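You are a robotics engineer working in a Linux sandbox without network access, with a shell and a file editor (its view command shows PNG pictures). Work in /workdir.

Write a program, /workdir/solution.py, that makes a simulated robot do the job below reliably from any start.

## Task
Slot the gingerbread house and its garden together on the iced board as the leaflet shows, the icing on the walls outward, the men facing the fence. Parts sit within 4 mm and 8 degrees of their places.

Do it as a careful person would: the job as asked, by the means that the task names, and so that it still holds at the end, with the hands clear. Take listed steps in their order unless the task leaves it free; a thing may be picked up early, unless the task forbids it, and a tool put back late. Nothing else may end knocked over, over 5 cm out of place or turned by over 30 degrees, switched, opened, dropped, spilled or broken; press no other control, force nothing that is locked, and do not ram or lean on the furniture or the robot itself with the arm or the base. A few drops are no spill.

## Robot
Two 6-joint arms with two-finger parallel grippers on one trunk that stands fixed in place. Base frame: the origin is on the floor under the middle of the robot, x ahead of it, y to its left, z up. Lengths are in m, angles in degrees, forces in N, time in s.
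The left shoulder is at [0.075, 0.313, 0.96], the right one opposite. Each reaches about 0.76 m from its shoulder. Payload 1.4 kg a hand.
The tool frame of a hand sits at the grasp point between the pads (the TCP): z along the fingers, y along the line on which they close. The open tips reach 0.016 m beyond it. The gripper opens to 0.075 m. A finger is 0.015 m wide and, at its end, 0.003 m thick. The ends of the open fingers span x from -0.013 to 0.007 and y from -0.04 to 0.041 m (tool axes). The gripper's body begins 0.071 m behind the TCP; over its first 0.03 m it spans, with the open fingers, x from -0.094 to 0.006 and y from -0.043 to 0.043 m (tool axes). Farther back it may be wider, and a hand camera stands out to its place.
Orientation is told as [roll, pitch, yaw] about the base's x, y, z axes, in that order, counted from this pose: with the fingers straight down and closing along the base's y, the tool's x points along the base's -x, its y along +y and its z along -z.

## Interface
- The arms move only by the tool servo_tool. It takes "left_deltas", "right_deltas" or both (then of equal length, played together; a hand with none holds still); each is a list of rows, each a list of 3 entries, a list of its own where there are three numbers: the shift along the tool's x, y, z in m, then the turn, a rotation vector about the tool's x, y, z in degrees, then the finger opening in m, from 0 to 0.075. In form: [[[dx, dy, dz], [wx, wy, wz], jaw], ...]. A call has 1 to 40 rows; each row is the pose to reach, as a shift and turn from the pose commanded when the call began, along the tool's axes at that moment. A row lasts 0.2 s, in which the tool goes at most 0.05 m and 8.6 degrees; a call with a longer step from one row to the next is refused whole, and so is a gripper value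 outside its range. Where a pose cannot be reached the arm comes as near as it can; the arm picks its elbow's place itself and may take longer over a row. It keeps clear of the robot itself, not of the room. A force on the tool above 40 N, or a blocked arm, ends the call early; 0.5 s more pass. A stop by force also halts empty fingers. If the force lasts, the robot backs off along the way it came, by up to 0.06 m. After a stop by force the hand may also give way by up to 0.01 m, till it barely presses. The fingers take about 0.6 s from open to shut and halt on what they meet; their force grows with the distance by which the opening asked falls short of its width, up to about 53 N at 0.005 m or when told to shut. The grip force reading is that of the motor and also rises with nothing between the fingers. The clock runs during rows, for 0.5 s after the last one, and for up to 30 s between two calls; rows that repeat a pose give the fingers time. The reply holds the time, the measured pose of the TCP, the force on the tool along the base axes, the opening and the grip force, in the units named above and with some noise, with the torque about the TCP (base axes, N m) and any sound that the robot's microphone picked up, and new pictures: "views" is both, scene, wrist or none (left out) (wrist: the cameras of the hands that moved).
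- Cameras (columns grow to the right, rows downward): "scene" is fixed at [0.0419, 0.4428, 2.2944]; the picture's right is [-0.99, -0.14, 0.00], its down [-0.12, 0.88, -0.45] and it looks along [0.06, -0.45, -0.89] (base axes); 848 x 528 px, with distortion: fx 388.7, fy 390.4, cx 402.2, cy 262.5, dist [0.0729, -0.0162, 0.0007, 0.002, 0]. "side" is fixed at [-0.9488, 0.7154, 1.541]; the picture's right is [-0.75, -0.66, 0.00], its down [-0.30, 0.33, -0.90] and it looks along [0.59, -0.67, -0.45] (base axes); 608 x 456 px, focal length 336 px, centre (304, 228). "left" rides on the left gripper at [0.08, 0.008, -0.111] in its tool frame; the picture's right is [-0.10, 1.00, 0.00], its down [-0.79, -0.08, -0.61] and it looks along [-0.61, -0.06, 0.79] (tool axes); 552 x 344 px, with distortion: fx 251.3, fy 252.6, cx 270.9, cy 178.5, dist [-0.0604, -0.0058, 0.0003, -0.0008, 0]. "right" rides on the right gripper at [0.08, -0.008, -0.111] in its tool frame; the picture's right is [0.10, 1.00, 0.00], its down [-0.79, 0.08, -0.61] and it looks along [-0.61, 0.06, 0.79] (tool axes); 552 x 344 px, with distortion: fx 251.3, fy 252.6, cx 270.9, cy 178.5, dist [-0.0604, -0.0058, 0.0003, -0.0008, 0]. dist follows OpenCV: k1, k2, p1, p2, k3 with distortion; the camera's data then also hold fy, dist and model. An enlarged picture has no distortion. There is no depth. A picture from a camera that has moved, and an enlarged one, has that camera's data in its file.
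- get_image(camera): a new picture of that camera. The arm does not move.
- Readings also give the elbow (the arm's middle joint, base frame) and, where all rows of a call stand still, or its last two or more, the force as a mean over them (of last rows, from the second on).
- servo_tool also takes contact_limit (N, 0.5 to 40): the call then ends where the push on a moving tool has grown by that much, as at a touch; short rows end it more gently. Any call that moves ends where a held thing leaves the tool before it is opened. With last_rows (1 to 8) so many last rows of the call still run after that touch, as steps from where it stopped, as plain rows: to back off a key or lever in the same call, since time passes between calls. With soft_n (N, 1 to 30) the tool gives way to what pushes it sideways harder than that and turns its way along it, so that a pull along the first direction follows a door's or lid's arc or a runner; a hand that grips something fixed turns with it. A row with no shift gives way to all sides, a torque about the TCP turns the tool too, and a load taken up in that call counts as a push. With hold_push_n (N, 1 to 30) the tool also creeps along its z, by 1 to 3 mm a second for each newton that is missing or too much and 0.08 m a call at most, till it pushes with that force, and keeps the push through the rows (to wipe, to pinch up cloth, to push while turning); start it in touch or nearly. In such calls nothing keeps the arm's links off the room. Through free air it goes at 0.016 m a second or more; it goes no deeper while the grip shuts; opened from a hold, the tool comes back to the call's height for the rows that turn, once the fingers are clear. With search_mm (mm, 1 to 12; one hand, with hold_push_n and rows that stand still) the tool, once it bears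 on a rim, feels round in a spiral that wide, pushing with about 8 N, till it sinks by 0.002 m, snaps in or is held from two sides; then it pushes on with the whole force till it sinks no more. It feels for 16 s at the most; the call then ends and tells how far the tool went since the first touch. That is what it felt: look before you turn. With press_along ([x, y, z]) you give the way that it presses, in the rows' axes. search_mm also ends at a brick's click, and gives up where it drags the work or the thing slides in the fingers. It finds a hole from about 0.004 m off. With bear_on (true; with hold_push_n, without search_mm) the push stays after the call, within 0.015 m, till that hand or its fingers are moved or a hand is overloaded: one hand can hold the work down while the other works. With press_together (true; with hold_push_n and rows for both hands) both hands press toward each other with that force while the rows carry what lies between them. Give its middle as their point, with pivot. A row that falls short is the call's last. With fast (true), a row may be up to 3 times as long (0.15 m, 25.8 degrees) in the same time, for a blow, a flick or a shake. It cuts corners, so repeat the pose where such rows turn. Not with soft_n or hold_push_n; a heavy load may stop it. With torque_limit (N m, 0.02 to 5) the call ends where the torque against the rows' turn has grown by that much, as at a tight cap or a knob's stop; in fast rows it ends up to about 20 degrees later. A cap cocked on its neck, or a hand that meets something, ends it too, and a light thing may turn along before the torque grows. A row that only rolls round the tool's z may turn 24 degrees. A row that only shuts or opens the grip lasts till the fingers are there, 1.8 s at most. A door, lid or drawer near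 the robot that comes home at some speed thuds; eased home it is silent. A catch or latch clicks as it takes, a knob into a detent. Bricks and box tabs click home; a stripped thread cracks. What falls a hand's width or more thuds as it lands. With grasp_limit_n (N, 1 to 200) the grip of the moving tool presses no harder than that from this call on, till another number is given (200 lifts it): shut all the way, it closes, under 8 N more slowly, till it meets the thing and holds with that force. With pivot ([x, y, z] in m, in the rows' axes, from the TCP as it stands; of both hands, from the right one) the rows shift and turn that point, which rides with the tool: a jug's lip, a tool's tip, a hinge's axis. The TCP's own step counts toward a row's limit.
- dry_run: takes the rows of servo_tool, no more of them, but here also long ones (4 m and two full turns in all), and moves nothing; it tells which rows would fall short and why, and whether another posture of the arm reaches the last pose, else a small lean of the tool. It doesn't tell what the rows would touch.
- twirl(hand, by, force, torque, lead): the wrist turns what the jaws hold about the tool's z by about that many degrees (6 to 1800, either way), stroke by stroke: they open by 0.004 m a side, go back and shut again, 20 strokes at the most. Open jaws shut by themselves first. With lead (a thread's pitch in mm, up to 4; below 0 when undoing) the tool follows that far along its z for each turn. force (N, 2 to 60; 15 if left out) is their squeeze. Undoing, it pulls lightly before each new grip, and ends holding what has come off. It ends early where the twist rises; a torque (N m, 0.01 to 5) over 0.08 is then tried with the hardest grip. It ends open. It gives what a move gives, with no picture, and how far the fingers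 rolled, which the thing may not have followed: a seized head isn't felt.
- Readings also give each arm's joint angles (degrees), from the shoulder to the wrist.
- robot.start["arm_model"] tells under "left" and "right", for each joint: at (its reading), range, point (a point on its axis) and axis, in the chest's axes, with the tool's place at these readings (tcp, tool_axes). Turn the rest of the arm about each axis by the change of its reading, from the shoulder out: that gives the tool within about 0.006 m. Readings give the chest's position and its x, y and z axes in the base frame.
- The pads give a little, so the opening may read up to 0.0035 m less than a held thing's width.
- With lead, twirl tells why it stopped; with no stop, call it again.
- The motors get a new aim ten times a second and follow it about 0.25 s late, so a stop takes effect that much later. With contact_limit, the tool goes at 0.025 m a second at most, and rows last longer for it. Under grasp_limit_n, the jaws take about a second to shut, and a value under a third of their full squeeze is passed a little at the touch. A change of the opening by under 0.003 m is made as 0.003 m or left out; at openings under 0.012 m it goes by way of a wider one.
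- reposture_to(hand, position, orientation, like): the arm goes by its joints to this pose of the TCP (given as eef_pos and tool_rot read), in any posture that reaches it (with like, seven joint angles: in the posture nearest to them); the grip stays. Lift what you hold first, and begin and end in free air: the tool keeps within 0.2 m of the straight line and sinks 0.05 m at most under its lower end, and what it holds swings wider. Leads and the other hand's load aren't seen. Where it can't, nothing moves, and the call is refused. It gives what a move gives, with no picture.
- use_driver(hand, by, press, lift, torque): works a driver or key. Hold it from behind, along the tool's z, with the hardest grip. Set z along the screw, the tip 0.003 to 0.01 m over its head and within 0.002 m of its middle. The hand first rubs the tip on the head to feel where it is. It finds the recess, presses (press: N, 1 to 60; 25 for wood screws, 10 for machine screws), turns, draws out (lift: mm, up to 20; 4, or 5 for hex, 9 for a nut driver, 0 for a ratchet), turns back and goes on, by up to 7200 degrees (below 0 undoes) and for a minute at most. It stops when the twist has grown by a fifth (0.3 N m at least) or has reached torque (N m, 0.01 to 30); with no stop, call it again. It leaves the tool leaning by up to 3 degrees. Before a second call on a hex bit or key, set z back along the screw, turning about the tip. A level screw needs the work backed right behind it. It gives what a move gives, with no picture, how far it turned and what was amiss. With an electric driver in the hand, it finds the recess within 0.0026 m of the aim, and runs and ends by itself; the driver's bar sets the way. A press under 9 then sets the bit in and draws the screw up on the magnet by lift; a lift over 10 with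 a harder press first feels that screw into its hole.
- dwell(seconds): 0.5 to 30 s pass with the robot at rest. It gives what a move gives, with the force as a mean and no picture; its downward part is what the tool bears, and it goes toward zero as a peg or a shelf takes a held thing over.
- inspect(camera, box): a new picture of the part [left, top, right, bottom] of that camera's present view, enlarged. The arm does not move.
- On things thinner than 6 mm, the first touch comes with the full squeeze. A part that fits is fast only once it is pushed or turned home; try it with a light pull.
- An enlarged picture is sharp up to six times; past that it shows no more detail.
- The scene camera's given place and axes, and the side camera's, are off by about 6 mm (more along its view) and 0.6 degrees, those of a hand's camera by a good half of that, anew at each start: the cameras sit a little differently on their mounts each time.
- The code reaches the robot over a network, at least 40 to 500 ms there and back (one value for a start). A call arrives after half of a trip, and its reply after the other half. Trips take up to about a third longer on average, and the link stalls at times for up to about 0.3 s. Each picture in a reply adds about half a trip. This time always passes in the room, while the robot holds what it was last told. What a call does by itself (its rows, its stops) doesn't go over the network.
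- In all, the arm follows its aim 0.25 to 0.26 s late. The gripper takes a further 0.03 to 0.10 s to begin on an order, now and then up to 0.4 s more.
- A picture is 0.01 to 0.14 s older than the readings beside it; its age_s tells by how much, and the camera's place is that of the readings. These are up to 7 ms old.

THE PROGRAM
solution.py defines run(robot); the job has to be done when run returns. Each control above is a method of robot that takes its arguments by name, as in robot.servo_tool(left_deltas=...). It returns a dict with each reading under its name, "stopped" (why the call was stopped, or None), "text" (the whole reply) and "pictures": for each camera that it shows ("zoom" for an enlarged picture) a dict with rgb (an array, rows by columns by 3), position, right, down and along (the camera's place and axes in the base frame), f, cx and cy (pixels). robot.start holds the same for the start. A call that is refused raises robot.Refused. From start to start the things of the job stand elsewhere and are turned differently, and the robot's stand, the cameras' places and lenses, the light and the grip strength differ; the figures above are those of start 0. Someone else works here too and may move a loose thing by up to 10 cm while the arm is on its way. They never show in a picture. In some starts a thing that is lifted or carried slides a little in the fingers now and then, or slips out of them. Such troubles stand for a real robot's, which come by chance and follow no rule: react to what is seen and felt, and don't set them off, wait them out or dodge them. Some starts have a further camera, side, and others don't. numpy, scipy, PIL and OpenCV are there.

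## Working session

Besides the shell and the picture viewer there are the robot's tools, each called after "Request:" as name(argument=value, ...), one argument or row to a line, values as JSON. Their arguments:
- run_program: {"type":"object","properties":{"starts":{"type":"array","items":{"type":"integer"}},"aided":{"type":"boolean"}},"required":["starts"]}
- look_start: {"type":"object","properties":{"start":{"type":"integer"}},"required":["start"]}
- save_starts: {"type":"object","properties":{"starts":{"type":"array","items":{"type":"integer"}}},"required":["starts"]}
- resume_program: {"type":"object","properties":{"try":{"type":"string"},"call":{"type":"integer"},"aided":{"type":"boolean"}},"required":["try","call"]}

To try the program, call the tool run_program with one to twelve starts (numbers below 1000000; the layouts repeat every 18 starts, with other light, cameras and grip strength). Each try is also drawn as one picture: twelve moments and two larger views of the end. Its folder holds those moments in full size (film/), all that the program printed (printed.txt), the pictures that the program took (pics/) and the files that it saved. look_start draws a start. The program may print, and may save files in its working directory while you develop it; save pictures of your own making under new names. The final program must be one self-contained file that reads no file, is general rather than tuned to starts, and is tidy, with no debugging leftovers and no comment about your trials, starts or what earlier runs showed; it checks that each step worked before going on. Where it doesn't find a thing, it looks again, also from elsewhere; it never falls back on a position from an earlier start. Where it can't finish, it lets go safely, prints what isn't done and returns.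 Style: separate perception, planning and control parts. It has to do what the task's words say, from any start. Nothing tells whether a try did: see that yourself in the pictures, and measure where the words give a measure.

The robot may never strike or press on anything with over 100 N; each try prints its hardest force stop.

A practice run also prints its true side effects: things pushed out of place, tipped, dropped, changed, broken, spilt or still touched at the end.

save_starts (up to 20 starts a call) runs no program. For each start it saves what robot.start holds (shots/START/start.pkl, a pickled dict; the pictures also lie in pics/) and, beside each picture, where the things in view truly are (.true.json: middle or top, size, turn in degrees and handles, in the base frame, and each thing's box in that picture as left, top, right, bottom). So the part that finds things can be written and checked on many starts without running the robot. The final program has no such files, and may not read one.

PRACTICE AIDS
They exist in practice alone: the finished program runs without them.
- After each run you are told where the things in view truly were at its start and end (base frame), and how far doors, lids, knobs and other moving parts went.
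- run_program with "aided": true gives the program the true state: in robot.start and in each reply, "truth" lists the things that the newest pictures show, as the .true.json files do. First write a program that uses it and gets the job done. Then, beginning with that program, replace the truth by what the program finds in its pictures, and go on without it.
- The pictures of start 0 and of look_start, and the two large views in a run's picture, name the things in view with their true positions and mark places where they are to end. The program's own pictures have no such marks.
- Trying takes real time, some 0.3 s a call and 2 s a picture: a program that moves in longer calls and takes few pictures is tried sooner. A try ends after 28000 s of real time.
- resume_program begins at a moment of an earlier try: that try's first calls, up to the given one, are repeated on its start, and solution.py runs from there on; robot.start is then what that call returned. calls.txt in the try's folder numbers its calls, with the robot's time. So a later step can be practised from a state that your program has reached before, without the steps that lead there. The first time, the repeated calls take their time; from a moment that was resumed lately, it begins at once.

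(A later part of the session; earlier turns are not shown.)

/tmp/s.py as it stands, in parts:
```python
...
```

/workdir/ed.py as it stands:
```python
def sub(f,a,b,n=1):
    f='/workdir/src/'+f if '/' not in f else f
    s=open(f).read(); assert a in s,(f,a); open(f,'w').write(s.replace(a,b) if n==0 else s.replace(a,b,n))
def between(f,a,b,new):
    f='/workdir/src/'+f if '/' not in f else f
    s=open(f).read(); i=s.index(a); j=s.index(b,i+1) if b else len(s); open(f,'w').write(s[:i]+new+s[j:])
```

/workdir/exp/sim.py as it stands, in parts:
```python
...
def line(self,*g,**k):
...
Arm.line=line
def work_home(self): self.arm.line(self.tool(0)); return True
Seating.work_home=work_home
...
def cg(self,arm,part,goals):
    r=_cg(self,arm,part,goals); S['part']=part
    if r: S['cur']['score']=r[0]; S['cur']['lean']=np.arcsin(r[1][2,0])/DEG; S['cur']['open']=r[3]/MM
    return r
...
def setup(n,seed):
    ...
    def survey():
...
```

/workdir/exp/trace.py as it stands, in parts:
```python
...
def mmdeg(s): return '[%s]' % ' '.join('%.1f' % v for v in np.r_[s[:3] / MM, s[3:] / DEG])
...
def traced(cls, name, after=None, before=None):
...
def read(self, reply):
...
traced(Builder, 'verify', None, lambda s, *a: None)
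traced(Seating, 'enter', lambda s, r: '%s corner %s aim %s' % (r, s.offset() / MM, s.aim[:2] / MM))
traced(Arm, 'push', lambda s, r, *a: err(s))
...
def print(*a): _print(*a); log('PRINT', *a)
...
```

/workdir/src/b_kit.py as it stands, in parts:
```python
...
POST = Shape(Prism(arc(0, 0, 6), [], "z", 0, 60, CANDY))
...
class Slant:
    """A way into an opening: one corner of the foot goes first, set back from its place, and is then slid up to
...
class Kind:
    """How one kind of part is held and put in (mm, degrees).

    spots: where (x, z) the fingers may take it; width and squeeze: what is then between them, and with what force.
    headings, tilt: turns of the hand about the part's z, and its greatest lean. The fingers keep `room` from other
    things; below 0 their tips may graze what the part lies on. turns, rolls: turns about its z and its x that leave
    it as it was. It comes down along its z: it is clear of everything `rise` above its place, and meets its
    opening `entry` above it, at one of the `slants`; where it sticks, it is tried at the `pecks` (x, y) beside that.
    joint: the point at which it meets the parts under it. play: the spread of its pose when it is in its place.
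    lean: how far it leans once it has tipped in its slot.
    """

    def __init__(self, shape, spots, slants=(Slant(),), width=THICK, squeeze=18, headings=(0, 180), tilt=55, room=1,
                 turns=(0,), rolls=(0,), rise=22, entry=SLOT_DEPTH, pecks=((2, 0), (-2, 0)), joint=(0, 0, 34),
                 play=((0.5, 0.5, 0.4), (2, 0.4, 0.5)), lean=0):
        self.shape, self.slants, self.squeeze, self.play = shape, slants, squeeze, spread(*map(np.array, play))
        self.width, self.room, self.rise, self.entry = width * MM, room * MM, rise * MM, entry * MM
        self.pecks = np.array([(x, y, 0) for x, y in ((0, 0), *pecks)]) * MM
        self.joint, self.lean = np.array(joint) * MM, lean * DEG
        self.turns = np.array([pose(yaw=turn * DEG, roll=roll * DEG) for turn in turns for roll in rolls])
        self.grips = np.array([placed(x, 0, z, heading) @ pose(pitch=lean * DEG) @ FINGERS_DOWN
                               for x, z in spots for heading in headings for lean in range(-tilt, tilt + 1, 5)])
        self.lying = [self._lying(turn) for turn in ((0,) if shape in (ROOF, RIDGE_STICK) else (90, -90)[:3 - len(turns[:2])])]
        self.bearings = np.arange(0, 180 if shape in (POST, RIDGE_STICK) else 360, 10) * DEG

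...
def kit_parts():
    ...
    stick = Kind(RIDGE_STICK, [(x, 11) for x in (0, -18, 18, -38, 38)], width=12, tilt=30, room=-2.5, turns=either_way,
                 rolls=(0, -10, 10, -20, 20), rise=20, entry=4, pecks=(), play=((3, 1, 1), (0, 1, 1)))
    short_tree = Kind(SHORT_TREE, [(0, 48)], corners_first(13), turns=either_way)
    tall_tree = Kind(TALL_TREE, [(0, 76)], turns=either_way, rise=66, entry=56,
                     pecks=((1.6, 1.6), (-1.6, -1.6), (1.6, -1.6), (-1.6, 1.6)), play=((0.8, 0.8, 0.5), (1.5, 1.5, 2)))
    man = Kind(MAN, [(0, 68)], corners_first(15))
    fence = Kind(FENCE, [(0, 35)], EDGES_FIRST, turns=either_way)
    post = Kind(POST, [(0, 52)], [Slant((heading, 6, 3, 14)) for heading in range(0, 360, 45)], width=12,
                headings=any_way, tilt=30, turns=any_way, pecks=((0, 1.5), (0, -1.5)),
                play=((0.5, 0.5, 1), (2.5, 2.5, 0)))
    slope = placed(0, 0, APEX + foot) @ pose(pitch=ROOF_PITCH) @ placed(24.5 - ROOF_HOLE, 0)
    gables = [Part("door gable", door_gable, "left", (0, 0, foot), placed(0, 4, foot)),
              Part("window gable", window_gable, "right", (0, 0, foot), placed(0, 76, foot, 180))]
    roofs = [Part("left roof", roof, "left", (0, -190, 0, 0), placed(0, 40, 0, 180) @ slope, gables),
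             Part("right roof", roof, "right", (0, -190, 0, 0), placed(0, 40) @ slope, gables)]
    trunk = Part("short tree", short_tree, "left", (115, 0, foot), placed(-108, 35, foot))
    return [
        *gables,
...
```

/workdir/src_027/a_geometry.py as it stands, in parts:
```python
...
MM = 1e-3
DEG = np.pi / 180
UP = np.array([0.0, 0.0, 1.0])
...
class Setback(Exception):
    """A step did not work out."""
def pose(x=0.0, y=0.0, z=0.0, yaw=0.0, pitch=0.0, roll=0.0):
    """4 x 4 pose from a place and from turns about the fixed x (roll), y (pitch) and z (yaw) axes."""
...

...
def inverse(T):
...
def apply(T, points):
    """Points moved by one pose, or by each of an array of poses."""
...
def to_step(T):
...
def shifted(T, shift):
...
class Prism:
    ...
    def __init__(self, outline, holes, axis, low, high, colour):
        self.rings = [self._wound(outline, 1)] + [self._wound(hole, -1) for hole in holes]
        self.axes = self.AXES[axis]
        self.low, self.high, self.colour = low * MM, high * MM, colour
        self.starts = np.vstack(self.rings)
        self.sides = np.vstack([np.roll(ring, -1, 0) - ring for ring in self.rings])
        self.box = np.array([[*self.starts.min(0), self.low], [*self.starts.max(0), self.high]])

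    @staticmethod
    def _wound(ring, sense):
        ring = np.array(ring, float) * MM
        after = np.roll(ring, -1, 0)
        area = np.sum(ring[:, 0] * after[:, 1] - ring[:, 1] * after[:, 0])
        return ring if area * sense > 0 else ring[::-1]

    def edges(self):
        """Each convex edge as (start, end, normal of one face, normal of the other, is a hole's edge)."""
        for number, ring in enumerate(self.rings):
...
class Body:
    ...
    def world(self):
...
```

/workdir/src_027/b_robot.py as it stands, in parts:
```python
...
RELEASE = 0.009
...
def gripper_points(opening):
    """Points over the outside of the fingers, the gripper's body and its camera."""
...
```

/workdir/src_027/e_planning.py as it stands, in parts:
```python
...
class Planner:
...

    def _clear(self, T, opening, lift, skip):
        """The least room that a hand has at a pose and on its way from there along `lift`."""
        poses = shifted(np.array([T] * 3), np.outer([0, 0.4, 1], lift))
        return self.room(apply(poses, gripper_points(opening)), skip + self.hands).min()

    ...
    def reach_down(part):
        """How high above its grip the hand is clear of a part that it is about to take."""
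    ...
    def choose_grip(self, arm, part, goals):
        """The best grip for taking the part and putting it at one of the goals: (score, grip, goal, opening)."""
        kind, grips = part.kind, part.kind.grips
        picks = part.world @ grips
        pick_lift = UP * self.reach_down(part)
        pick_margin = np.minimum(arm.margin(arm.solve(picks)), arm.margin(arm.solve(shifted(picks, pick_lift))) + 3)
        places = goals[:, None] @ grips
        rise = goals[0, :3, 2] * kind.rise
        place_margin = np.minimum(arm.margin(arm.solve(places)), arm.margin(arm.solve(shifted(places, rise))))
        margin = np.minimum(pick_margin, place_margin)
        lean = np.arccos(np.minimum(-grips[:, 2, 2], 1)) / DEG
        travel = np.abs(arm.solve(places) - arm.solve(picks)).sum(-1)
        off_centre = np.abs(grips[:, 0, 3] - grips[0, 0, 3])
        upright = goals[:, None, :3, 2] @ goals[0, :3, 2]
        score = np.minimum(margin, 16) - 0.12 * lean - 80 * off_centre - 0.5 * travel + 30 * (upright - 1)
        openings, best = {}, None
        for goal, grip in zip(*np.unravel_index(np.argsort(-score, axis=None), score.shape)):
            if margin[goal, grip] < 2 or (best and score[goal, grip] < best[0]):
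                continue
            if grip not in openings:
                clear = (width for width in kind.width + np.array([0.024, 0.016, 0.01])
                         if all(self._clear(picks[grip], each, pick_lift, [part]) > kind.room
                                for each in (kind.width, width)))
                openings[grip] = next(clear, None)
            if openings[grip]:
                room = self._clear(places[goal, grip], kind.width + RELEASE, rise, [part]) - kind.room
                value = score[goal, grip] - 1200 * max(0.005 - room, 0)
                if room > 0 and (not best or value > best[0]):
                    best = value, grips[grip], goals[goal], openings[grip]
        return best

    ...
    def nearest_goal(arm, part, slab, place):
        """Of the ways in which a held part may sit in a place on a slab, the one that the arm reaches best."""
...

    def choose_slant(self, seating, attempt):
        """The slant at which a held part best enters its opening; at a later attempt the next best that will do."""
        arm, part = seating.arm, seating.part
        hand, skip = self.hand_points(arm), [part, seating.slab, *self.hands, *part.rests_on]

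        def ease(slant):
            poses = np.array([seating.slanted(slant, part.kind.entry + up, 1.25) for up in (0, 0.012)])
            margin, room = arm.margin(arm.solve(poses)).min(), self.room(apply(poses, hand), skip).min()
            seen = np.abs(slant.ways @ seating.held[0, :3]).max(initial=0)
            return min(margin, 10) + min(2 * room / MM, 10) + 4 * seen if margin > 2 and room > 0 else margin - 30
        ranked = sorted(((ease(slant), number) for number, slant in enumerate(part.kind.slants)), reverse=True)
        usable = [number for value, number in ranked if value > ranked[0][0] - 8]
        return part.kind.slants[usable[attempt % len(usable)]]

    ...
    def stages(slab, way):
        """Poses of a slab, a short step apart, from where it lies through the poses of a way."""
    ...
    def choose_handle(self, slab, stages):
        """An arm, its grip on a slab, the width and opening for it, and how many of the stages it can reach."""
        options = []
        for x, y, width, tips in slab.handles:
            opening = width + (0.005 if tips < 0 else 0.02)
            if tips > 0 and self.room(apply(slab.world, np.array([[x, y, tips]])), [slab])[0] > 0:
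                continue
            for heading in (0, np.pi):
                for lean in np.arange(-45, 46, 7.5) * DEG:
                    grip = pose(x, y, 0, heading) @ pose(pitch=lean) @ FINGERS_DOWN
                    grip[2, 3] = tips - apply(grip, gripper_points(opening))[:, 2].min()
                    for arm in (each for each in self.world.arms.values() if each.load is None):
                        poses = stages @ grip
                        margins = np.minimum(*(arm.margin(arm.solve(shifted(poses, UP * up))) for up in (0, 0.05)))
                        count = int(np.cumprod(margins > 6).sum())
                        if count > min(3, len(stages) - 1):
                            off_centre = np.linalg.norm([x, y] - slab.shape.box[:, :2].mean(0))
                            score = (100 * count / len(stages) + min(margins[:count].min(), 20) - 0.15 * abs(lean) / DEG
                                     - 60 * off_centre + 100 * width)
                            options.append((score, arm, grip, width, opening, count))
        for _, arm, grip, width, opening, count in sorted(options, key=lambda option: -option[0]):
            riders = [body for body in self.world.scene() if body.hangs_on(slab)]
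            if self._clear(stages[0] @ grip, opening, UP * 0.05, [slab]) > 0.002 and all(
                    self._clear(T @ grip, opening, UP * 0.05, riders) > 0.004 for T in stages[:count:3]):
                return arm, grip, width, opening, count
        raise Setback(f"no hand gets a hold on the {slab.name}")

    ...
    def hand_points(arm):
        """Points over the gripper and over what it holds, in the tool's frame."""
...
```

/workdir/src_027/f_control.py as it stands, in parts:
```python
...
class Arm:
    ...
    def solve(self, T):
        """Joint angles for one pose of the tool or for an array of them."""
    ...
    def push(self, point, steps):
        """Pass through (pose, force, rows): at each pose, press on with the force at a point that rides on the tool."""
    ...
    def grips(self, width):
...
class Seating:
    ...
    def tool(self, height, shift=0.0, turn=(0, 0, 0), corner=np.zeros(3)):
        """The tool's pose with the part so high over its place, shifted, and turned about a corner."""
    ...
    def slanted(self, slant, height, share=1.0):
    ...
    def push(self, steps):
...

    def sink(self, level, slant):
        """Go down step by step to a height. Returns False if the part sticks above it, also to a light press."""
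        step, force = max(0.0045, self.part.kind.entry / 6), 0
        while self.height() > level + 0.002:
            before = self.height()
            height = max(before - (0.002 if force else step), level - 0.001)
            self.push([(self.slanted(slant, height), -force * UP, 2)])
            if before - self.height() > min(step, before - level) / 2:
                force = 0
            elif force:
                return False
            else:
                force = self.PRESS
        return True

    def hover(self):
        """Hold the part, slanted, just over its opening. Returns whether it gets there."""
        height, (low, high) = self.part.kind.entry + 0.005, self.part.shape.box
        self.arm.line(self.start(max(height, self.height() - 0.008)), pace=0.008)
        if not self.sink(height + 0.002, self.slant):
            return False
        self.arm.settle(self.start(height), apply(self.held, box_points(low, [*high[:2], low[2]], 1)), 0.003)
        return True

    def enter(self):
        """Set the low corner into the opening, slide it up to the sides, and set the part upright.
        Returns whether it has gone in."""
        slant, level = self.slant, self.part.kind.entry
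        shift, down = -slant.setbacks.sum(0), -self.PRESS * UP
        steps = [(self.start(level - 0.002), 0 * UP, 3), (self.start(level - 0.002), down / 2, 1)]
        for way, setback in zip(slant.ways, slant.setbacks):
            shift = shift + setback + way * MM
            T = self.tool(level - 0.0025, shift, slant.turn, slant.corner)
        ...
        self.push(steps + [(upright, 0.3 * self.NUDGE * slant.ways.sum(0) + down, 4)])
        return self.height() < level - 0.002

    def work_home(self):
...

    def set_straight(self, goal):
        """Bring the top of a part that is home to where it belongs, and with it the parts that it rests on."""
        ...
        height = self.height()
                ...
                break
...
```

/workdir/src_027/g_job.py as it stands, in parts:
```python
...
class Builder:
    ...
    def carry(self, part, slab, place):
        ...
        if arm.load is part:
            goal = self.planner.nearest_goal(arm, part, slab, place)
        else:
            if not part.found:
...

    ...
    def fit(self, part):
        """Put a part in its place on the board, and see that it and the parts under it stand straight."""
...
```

View /workdir/v/a.png

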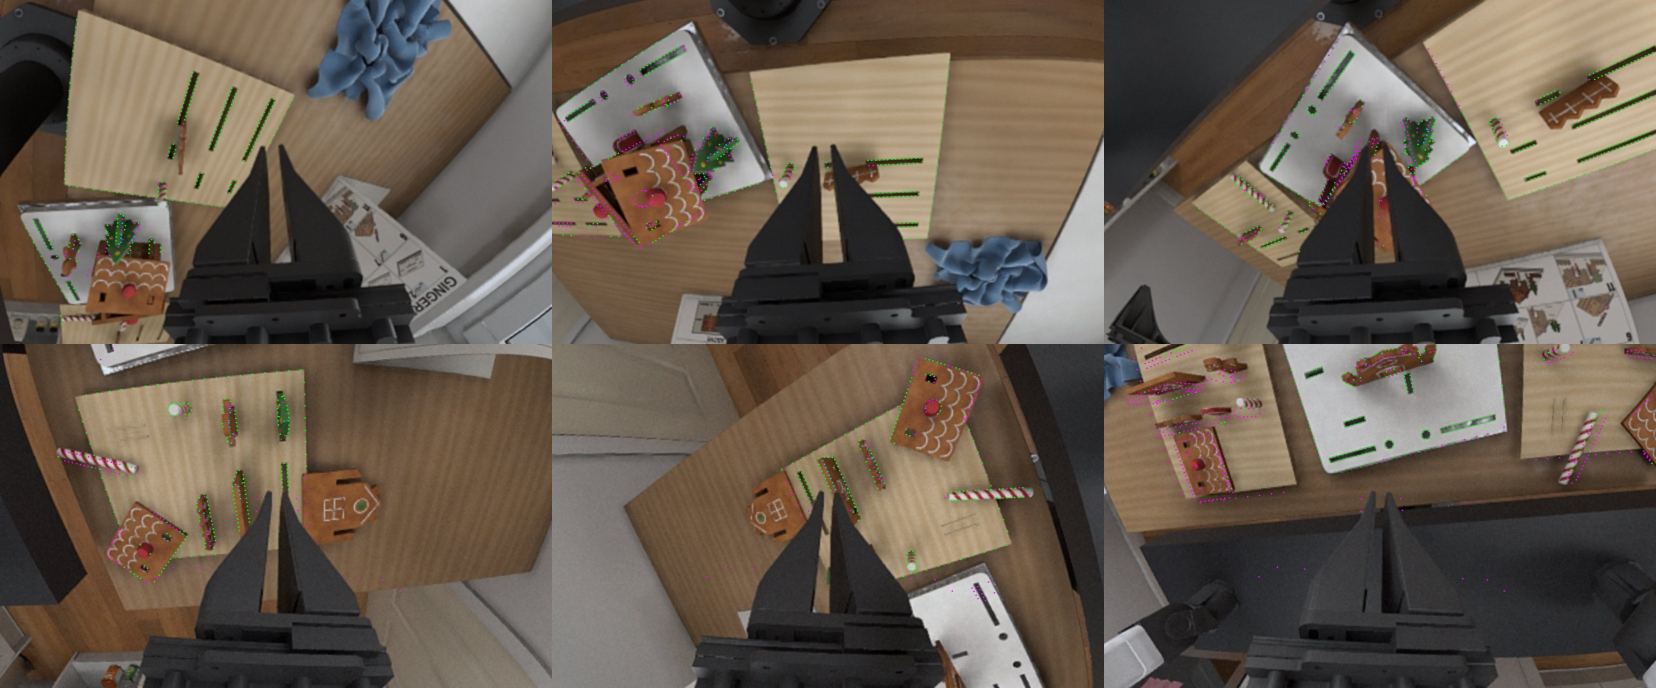

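```bash
cd /workdir
cat > /tmp/e2.py <<'E'
exec(open('/workdir/ed.py').read())
K,D,P,C,G=['src/%s.py'%n for n in ('b_kit','d_world','e_planning','f_control','g_job')]
between(P,'    def _clear(','    @staticmethod\n    def reach_down','''    def ease(self, poses, points, skip, least=0.0):
        """The least room, beyond `least`, that points on the tool have at these poses. Room counts for less the
        farther a point is behind the finger tips, as any tilt of the hand swings it the more."""
        room = self.room(apply(poses, points), [*skip, *self.hands]) - least
        return (room / np.clip(1 - points[:, 2] / 0.025, 1, 4)).min()

    def _clear(self, T, opening, lift, skip, least):
        """The ease that a hand has at a pose and on its way from there along `lift`."""
        return self.ease(shifted(np.array([T] * 3), np.outer([0, 0.4, 1], lift)), gripper_points(opening), skip, least)

''')
sub(P,'pick_lift = UP * self.reach_down(part)','pick_lift = part.world[:3, 2] * self.reach_down(part)')
sub(P,'if all(self._clear(picks[grip], each, pick_lift, [part]) > kind.room\n','if all(self._clear(picks[grip], each, pick_lift, [part], kind.room) > 0\n')
sub(P,'rise, [part]) - kind.room','rise, [part], kind.room)')
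between(P,'    @staticmethod\n    def nearest_goal','    def choose_slant','''    def choose_goal(self, arm, part, goals):
        """Of the goals for a held part, the one that the arm reaches best, or None if it reaches none."""
        kind, rise = part.kind, goals[0, :3, 2] * part.kind.rise
        tools = goals @ inverse(arm.hold.local @ part.local)
        margin = np.minimum(arm.margin(arm.solve(tools)), arm.margin(arm.solve(shifted(tools, rise))))
        room = np.array([self._clear(T, kind.width + RELEASE, rise, [part], kind.room - 0.002) for T in tools])
        score = np.minimum(margin, 16) - 10 * tools[:, 2, 2] + 1200 * np.minimum(room, 0.007)
        return max((k for k in range(len(goals)) if margin[k] > 1 and room[k] > 0), key=score.__getitem__, default=None)

''')
sub(P,"hand, skip = self.hand_points(arm), [part, seating.slab, *self.hands, *part.rests_on]","hand, skip = self.hand_points(arm), [part, seating.slab, *part.rests_on]")
sub(P,'def ease(slant):','def worth(slant):'); sub(P,'((ease(slant), number)','((worth(slant), number)')
sub(P,'self.room(apply(poses, hand), skip).min()\n            seen','self.ease(poses, hand, skip)\n            seen')
sub(P,'''            if self._clear(stages[0] @ grip, opening, UP * 0.05, [slab]) > 0.002 and all(
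                    self._clear(T @ grip, opening, UP * 0.05, riders) > 0.004 for T in stages[:count:3]):''','''            if self._clear(stages[0] @ grip, opening, UP * 0.05, [slab], 0.002) > 0 and all(
                    self._clear(T @ grip, opening, UP * 0.05, riders, 0.004) > 0 for T in stages[:count:3]):''')
sub(G,'''            goal = self.planner.nearest_goal(arm, part, slab, place)
''','''            number = self.planner.choose_goal(arm, part, slab.world @ place @ part.kind.turns)
            if number is None:
                raise Setback("it has shifted too far in the fingers")
            goal = place @ part.kind.turns[number]
''')
# seating
between(C,'    def sink(','    def hover','''    def sink(self, level, slant, presses=()):
        """Go down step by step to a height. Returns False if the part sticks above it, also to a light press
        and to these harder ones."""
        step, forces, level_of_force = max(0.0045, self.part.kind.entry / 6), (0, self.PRESS, *presses), 0
        while self.height() > level + 0.002:
            before, force = self.height(), forces[level_of_force]
            height = max(before - (0.002 if force else step), level - 0.001)
            self.push([(self.slanted(slant, height), -force * UP, 2 if force <= self.PRESS else 4)])
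            if before - self.height() > min(step, before - level) / 2:
                level_of_force *= force > self.PRESS
            elif force == forces[-1]:
                return False
            else:
                level_of_force += 1
        return True

''')
sub(C,'level_of_force','stage',0)
between(C,'    def enter(','        slant, level','''    def enter(self):
        """Set the low corner into the opening, slide it up to the sides, and set the part upright."""
''')
sub(C,"        return self.height() < level - 0.002\n","")
between(C,'    def work_home','    def set_straight','''    def allow_for_slide(self):
        """A part that meets something just above its opening has slid down in the fingers by so much.
        Returns False if it is too high for that."""
        above = self.height() - self.part.kind.entry
        if 0.003 < above < 0.016:
            down = -above * (self.slab.world @ self.goal)[:3, 2] @ self.arm.tool.world[:3, :3]
            self.arm.hold.local = shifted(self.arm.hold.local, down)
        return above < 0.016

    def work_home(self):
        """Bring the part in; where it sticks, lift it a little and try beside that spot. Returns if it is home."""
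        kind, slides = self.part.kind, len(self.slant.ways) > 0
        for self.aim in kind.pecks:
            if self.height() < kind.entry - 0.009:
                self.arm.line(self.tool(self.height() + 0.006), pace=0.004)
            elif not (self.hover() or slides and self.allow_for_slide() and self.hover()):
                return False
            elif slides:
                self.enter()
            self.sink(0, Slant(), kind.presses if self.height() < kind.entry + 0.002 else ())
            if self.height() < max(0.003, kind.entry / 5):
                return True
            if slides and not self.allow_for_slide():
                return False
        return False

''')
sub(K,"lean=0):","lean=0, presses=()):")
sub(K,"self.joint, self.lean = np.array(joint) * MM, lean * DEG","self.joint, self.lean, self.presses = np.array(joint) * MM, lean * DEG, presses")
sub(K,"lean: how far it leans once it has tipped in its slot.","lean: how far it leans once it has tipped in its slot. presses: the forces to try if it is a tight fit.")
sub(K,"""headings=any_way, tilt=30, turns=any_way, pecks=((0, 1.5), (0, -1.5)),
                play=((0.5, 0.5, 1), (2.5, 2.5, 0)))""","""squeeze=24, headings=any_way, tilt=30, turns=any_way, pecks=((0, 1.5), (0, -1.5)),
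                play=((0.5, 0.5, 1), (2.5, 2.5, 0)), presses=(5, 8, 11, 14))""")
E
python /tmp/e2.py && sed -i "s/^traced(Seating, 'enter', lambda s, r: '%s corner %s aim %s' % (r, /traced(Seating, 'enter', lambda s, r: '%s corner %s aim %s' % (s.height() < 0.01, /" exp/trace.py && cat >> exp/trace.py <<'E'
traced(Seating, 'allow_for_slide', lambda s, r: '%s %s' % (r, mmdeg(to_step(s.arm.hold.local))))
E
sed -i "s/    if r: S\['cur'\]\['score'\]=r\[0\];/    if r: S['cur']['head']=yaw_of(r[2]@r[1]@FINGERS_DOWN)\/DEG; S['cur']['score']=r[0];/" exp/sim.py; V=1 python exp/sim.py 14 1
```

```text
layout 14
  board          h ['r(40,40)t0 5/5'] room 40 marg 4 miss 0 0s
  door gable     head -72 score 14 lean -5 open 31 room 18 marg 6 miss 0 face 90 vis 95 slants 2 smarg 25 sroom 24 2s
  window gable   head -72 score 12 lean 15 open 31 room 18 marg 3 miss 0 face 80 vis 92 slants 1 smarg 16 sroom 24 2s
  left wall      head 18 score 7 lean -15 open 31 room 10 marg 13 miss 0 slants 1 smarg 32 sroom 40 face 90 vis 94 1s
  right wall     head 18 score 7 lean -15 open 31 room 10 marg 14 miss 0 slants 1 smarg 33 sroom 40 face 89 vis 92 1s
  door           head -162 score 13 lean 10 open 31 room 3 marg 15 miss 0 slants 1 smarg 11 sroom 3 face 71 vis 76 3s
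  left roof      head -91 score 14 lean 0 open 44 room 22 marg 15 miss 0 face 79 vis 62 slants 1 smarg 49 sroom 14 3s
  right roof     head 55 score 13 lean 0 open 44 room 12 marg 17 miss 0 face 91 vis 68 slants 1 smarg 28 sroom 12 2s
  ridge stick    head 19 score -3 lean 5 open 36 room 11 marg 3 miss 0 slants 1 smarg 14 sroom -0 face 97 vis 84 3s
  short tree     head -72 score 11 lean -30 open 31 room 18 marg 9 miss 0 face 88 vis 65 slants 4 smarg 32 sroom 23 5s
  tall tree      head 18 score 8 lean -20 open 31 room 18 marg 2 miss 0 slants 1 smarg 19 sroom 33 face 91 vis 89 2s
  left man       head -72 score 11 lean -25 open 31 room 18 marg 15 miss 0 face 80 vis 78 slants 3 smarg 19 sroom 24 3s
  right man      head -72 score 16 lean 0 open 31 room 8 marg 16 miss 0 face 86 vis 82 slants 4 smarg 20 sroom 14 2s
  left fence     head -72 score 1 lean 25 open 31 room 18 marg 5 miss 0 face 74 vis 74 slants 1 smarg 14 sroom 12 5s
  right fence    head 108 score 15 lean 0 open 31 room 18 marg 9 miss 0 face 77 vis 81 slants 2 smarg 19 sroom 24 2s
  left post      head -72 score 14 lean 5 open 36 room 17 marg 8 miss 0 face 79 vis 55 slants 1 smarg 18 sroom 13 5s
  right post     head -57 score 16 lean 0 open 36 room 6 marg 17 miss 0 face 89 vis 57 slants 5 smarg 32 sroom 9 5s
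```

```bash
cd /workdir && cat > exp/feas2.py <<'E'
import sys; sys.argv=sys.argv[:1]+['x']; exec(open('/workdir/exp/sim.py').read().split("if __name__")[0])
def table(x,y,yaw,seeds=(1,2,3,4)):
    out={}
    for seed in seeds:
        B=setup(14,seed); B.survey(); W=B.world; P=B.planner; W.board.local=pose(x,y,W.board.local[2,3],yaw*DEG)
        for p in W.parts: p.found=False
        for p in W.parts:
            k=p.kind; goals=W.board.world@p.goal@k.turns[:1 if p.shape is POST else 99]; rise=goals[0,:3,2]*k.rise; places=(goals[:,None]@k.grips).reshape(-1,4,4)
            for arm in B.arms.values():
                m=np.minimum(arm.margin(arm.solve(places)),arm.margin(arm.solve(shifted(places,rise)))); lean=np.tile(np.arccos(np.minimum(-k.grips[:,2,2],1))/DEG,len(goals))
                s=np.minimum(m,16)-0.12*lean; best=-20
                for i in np.argsort(-s):
                    if s[i]<best or m[i]<2: continue
                    r=P._clear(places[i],k.width+RELEASE,rise,[p],k.room)
                    if r>0: best=max(best,s[i]-1200*max(.005-r,0))
                out.setdefault((p.name,arm.name==p.hand),[]).append(best)
            p.parent,p.local,p.seat,p.found=W.board,p.goal,p.goal,True
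    names=[p.name for p in W.parts]
    print(x,y,yaw); 
    for own in (True,False): print('  own  ' if own else '  other',' '.join('%4.0f'%min(out[n,own]) for n in names))
    return names
for a in ((.345,-.025,-72),(.365,-.025,-72),(.385,-.025,-72),(.365,-.025,-80),(.365,-.06,-72),(.365,0.01,-72)): n=table(*a)
print(n)
E
python exp/feas2.py
```

```text
0.345 -0.025 -72
  own     15   14    9    9   12   16   16   13   12    8   12   16    1   14   13   14
  other   16   14    9    6  -20   12  -20   13    4   14   11  -20  -20   14    8   16
0.365 -0.025 -72
  own     15   14    9    9   12   16   16   13   12    9   12   16   12   16   16   14
  other   16   14    9    2  -20   12  -20   12  -20   14   16  -20   -1   14   15   16
0.385 -0.025 -72
  own     15   14    9    9   11   16   16   13   12    9   12   16   15   16   16   16
  other   16   13    8   -2  -20   12  -20   12  -20   14   16  -20    9   13   15   15
0.365 -0.025 -80
  own     15   14    9    9    4   16   16   13   12    9   12   16   15   16   16   15
  other   16   14    9    5  -20   11  -20   13  -20   14   16  -20    4   14   15   16
0.365 -0.06 -72
  own     14   15    9    9   13   16   16   13   12   10   12   16   12   16   16   15
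  other   16   13    9  -20  -20   13  -20   12   10   14   16  -20    1   11   15   15
0.365 0.01 -72
  own     15   11    9    9   10   16   16   13   12    8   12   16   13   16   16   14
  other   15   14    7    7  -20   11  -20   13  -20   14   16   -2   -2   15   15   16
['door gable', 'window gable', 'left wall', 'right wall', 'door', 'left roof', 'right roof', 'ridge stick', 'short tree', 'tall tree', 'left man', 'right man', 'left fence', 'right fence', 'left post', 'right post']
```

```bash
cd /workdir && cat src/a_geometry.py | sed -n '1,213p' | grep -nE "^def |^class |    def |^[A-Z_, ]+ = |^import|^from" ; sed -n '1,30p' src/a_geometry.py; sed -n '1,32p' src/b_robot.py; sed -n '/^class Body/,$p' src/a_geometry.py
```

```text
6:import functools
8:import cv2
9:import numpy as np
10:from scipy.spatial.transform import Rotation
16:MM = 1e-3
17:DEG = np.pi / 180
18:UP = np.array([0.0, 0.0, 1.0])
19:FINGERS_DOWN = np.diag([-1.0, 1.0, -1.0, 1.0])
22:class Setback(Exception):
26:def pose(x=0.0, y=0.0, z=0.0, yaw=0.0, pitch=0.0, roll=0.0):
28:    T = np.eye(4)
34:def placed(x, y, z=0.0, yaw=0.0):
39:def inverse(T):
46:def apply(T, points):
53:def from_step(step):
55:    T = np.eye(4)
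61:def to_step(T):
65:def gap(A, B):
70:def blend(A, B, share):
74:def shifted(T, shift):
80:def yaw_of(T):
84:def wrap(angle):
88:def unit(v):
92:def spread(shift_mm, turn_deg):
97:class Prism:
100:    AXES = {"z": np.eye(3), "y": np.array([[1.0, 0, 0], [0, 0, 1], [0, 1, 0]]),
103:    def __init__(self, outline, holes, axis, low, high, colour):
112:    def _wound(ring, sense):
118:    def edges(self):
132:    def _covers(self, flat):
140:    def hides(self, eye, points):
158:    def distance(self, points):
169:class Shape:
172:    def __init__(self, *prisms, spacing=1.0):
192:    def distance(self, points):
196:class Body:
199:    def __init__(self, name, shape=None, local=None, parent=None):
204:    def world(self):
207:    def hangs_on(self, other):
210:    def hang_on(self, parent):
"""Build the gingerbread house and its garden on the iced board, in the leaflet's order.

Parts of this file: geometry, the kit's shapes, perception, planning, control, and the job.
Lengths are in metres and angles in radians, except where a name or comment says mm or degrees.
"""
import functools

import cv2
import numpy as np
from scipy.spatial.transform import Rotation

# ======================================================================================
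# Geometry
# ======================================================================================

MM = 1e-3
DEG = np.pi / 180
UP = np.array([0.0, 0.0, 1.0])
FINGERS_DOWN = np.diag([-1.0, 1.0, -1.0, 1.0])


class Setback(Exception):
    """A step did not work out."""


def pose(x=0.0, y=0.0, z=0.0, yaw=0.0, pitch=0.0, roll=0.0):
    """4 x 4 pose from a place and from turns about the fixed x (roll), y (pitch) and z (yaw) axes."""
    T = np.eye(4)
    T[:3, :3] = Rotation.from_euler("xyz", [roll, pitch, yaw]).as_matrix()
    T[:3, 3] = x, y, z


# ======================================================================================
# The robot: links of an arm, and the shape of a gripper
# ======================================================================================
# Joints: base turn, shoulder, elbow, wrist pitch, wrist yaw, roll. `side` is 1 for left, -1 for right.

SIDES = {"left": 1, "right": -1}
ARM_BASE = np.array([0.06, 0.3, 0.96])
SHOULDER_OUT, UPPER_ARM, WRIST, HAND_LENGTH, TCP_OUT = 0.02, 0.264, 0.074, 0.1663, 0.044
FOREARM, FOREARM_BEND = np.hypot(0.245, 0.06), np.arctan2(0.06, 0.245)
JOINT_RANGE = np.array([[-148, 173], [-88, 118], [26, 175], [-88, 88], [2, 178], [-118, 118]]) * DEG
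CAMERA_MOUNTS = {"left": from_step([0.08, 0.008, -0.11, -0.4965, -0.546, 1.6025]),
                 "right": from_step([0.08, -0.008, -0.11, -0.5335, -0.483, 1.416])}
WIDE_OPEN = 0.075
RELEASE = 0.009
TABLE_HEIGHT = ARM_BASE[2] - 0.22


def dot(a, b):
    return (a * b).sum(-1)


def arm_plane(azimuth):
    """The level directions along the arm and across it."""
    cos, sin = np.cos(azimuth), np.sin(azimuth)
    return np.stack([cos, sin, 0 * cos], -1), np.stack([-sin, cos, 0 * cos], -1)


def tool_pose(side, joints):
    """Pose of the tool for one set of joint angles or for an array of them."""
    turn, shoulder, elbow, pitch, yaw, roll = (np.asarray(joints)[..., k, None] for k in range(6))
class Body:
    """A frame that hangs on another frame (or on the robot's base), with a shape if it is a thing."""

    def __init__(self, name, shape=None, local=None, parent=None):
        self.name, self.shape, self.parent = name, shape, parent
        self.local = np.eye(4) if local is None else local

    @property
    def world(self):
        return self.local if self.parent is None else self.parent.world @ self.local

    def hangs_on(self, other):
        return self is other or (self.parent is not None and self.parent.hangs_on(other))

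    def hang_on(self, parent):
        """Change the parent without moving."""
        world = self.world
        self.parent, self.local = parent, world if parent is None else inverse(parent.world) @ world
```

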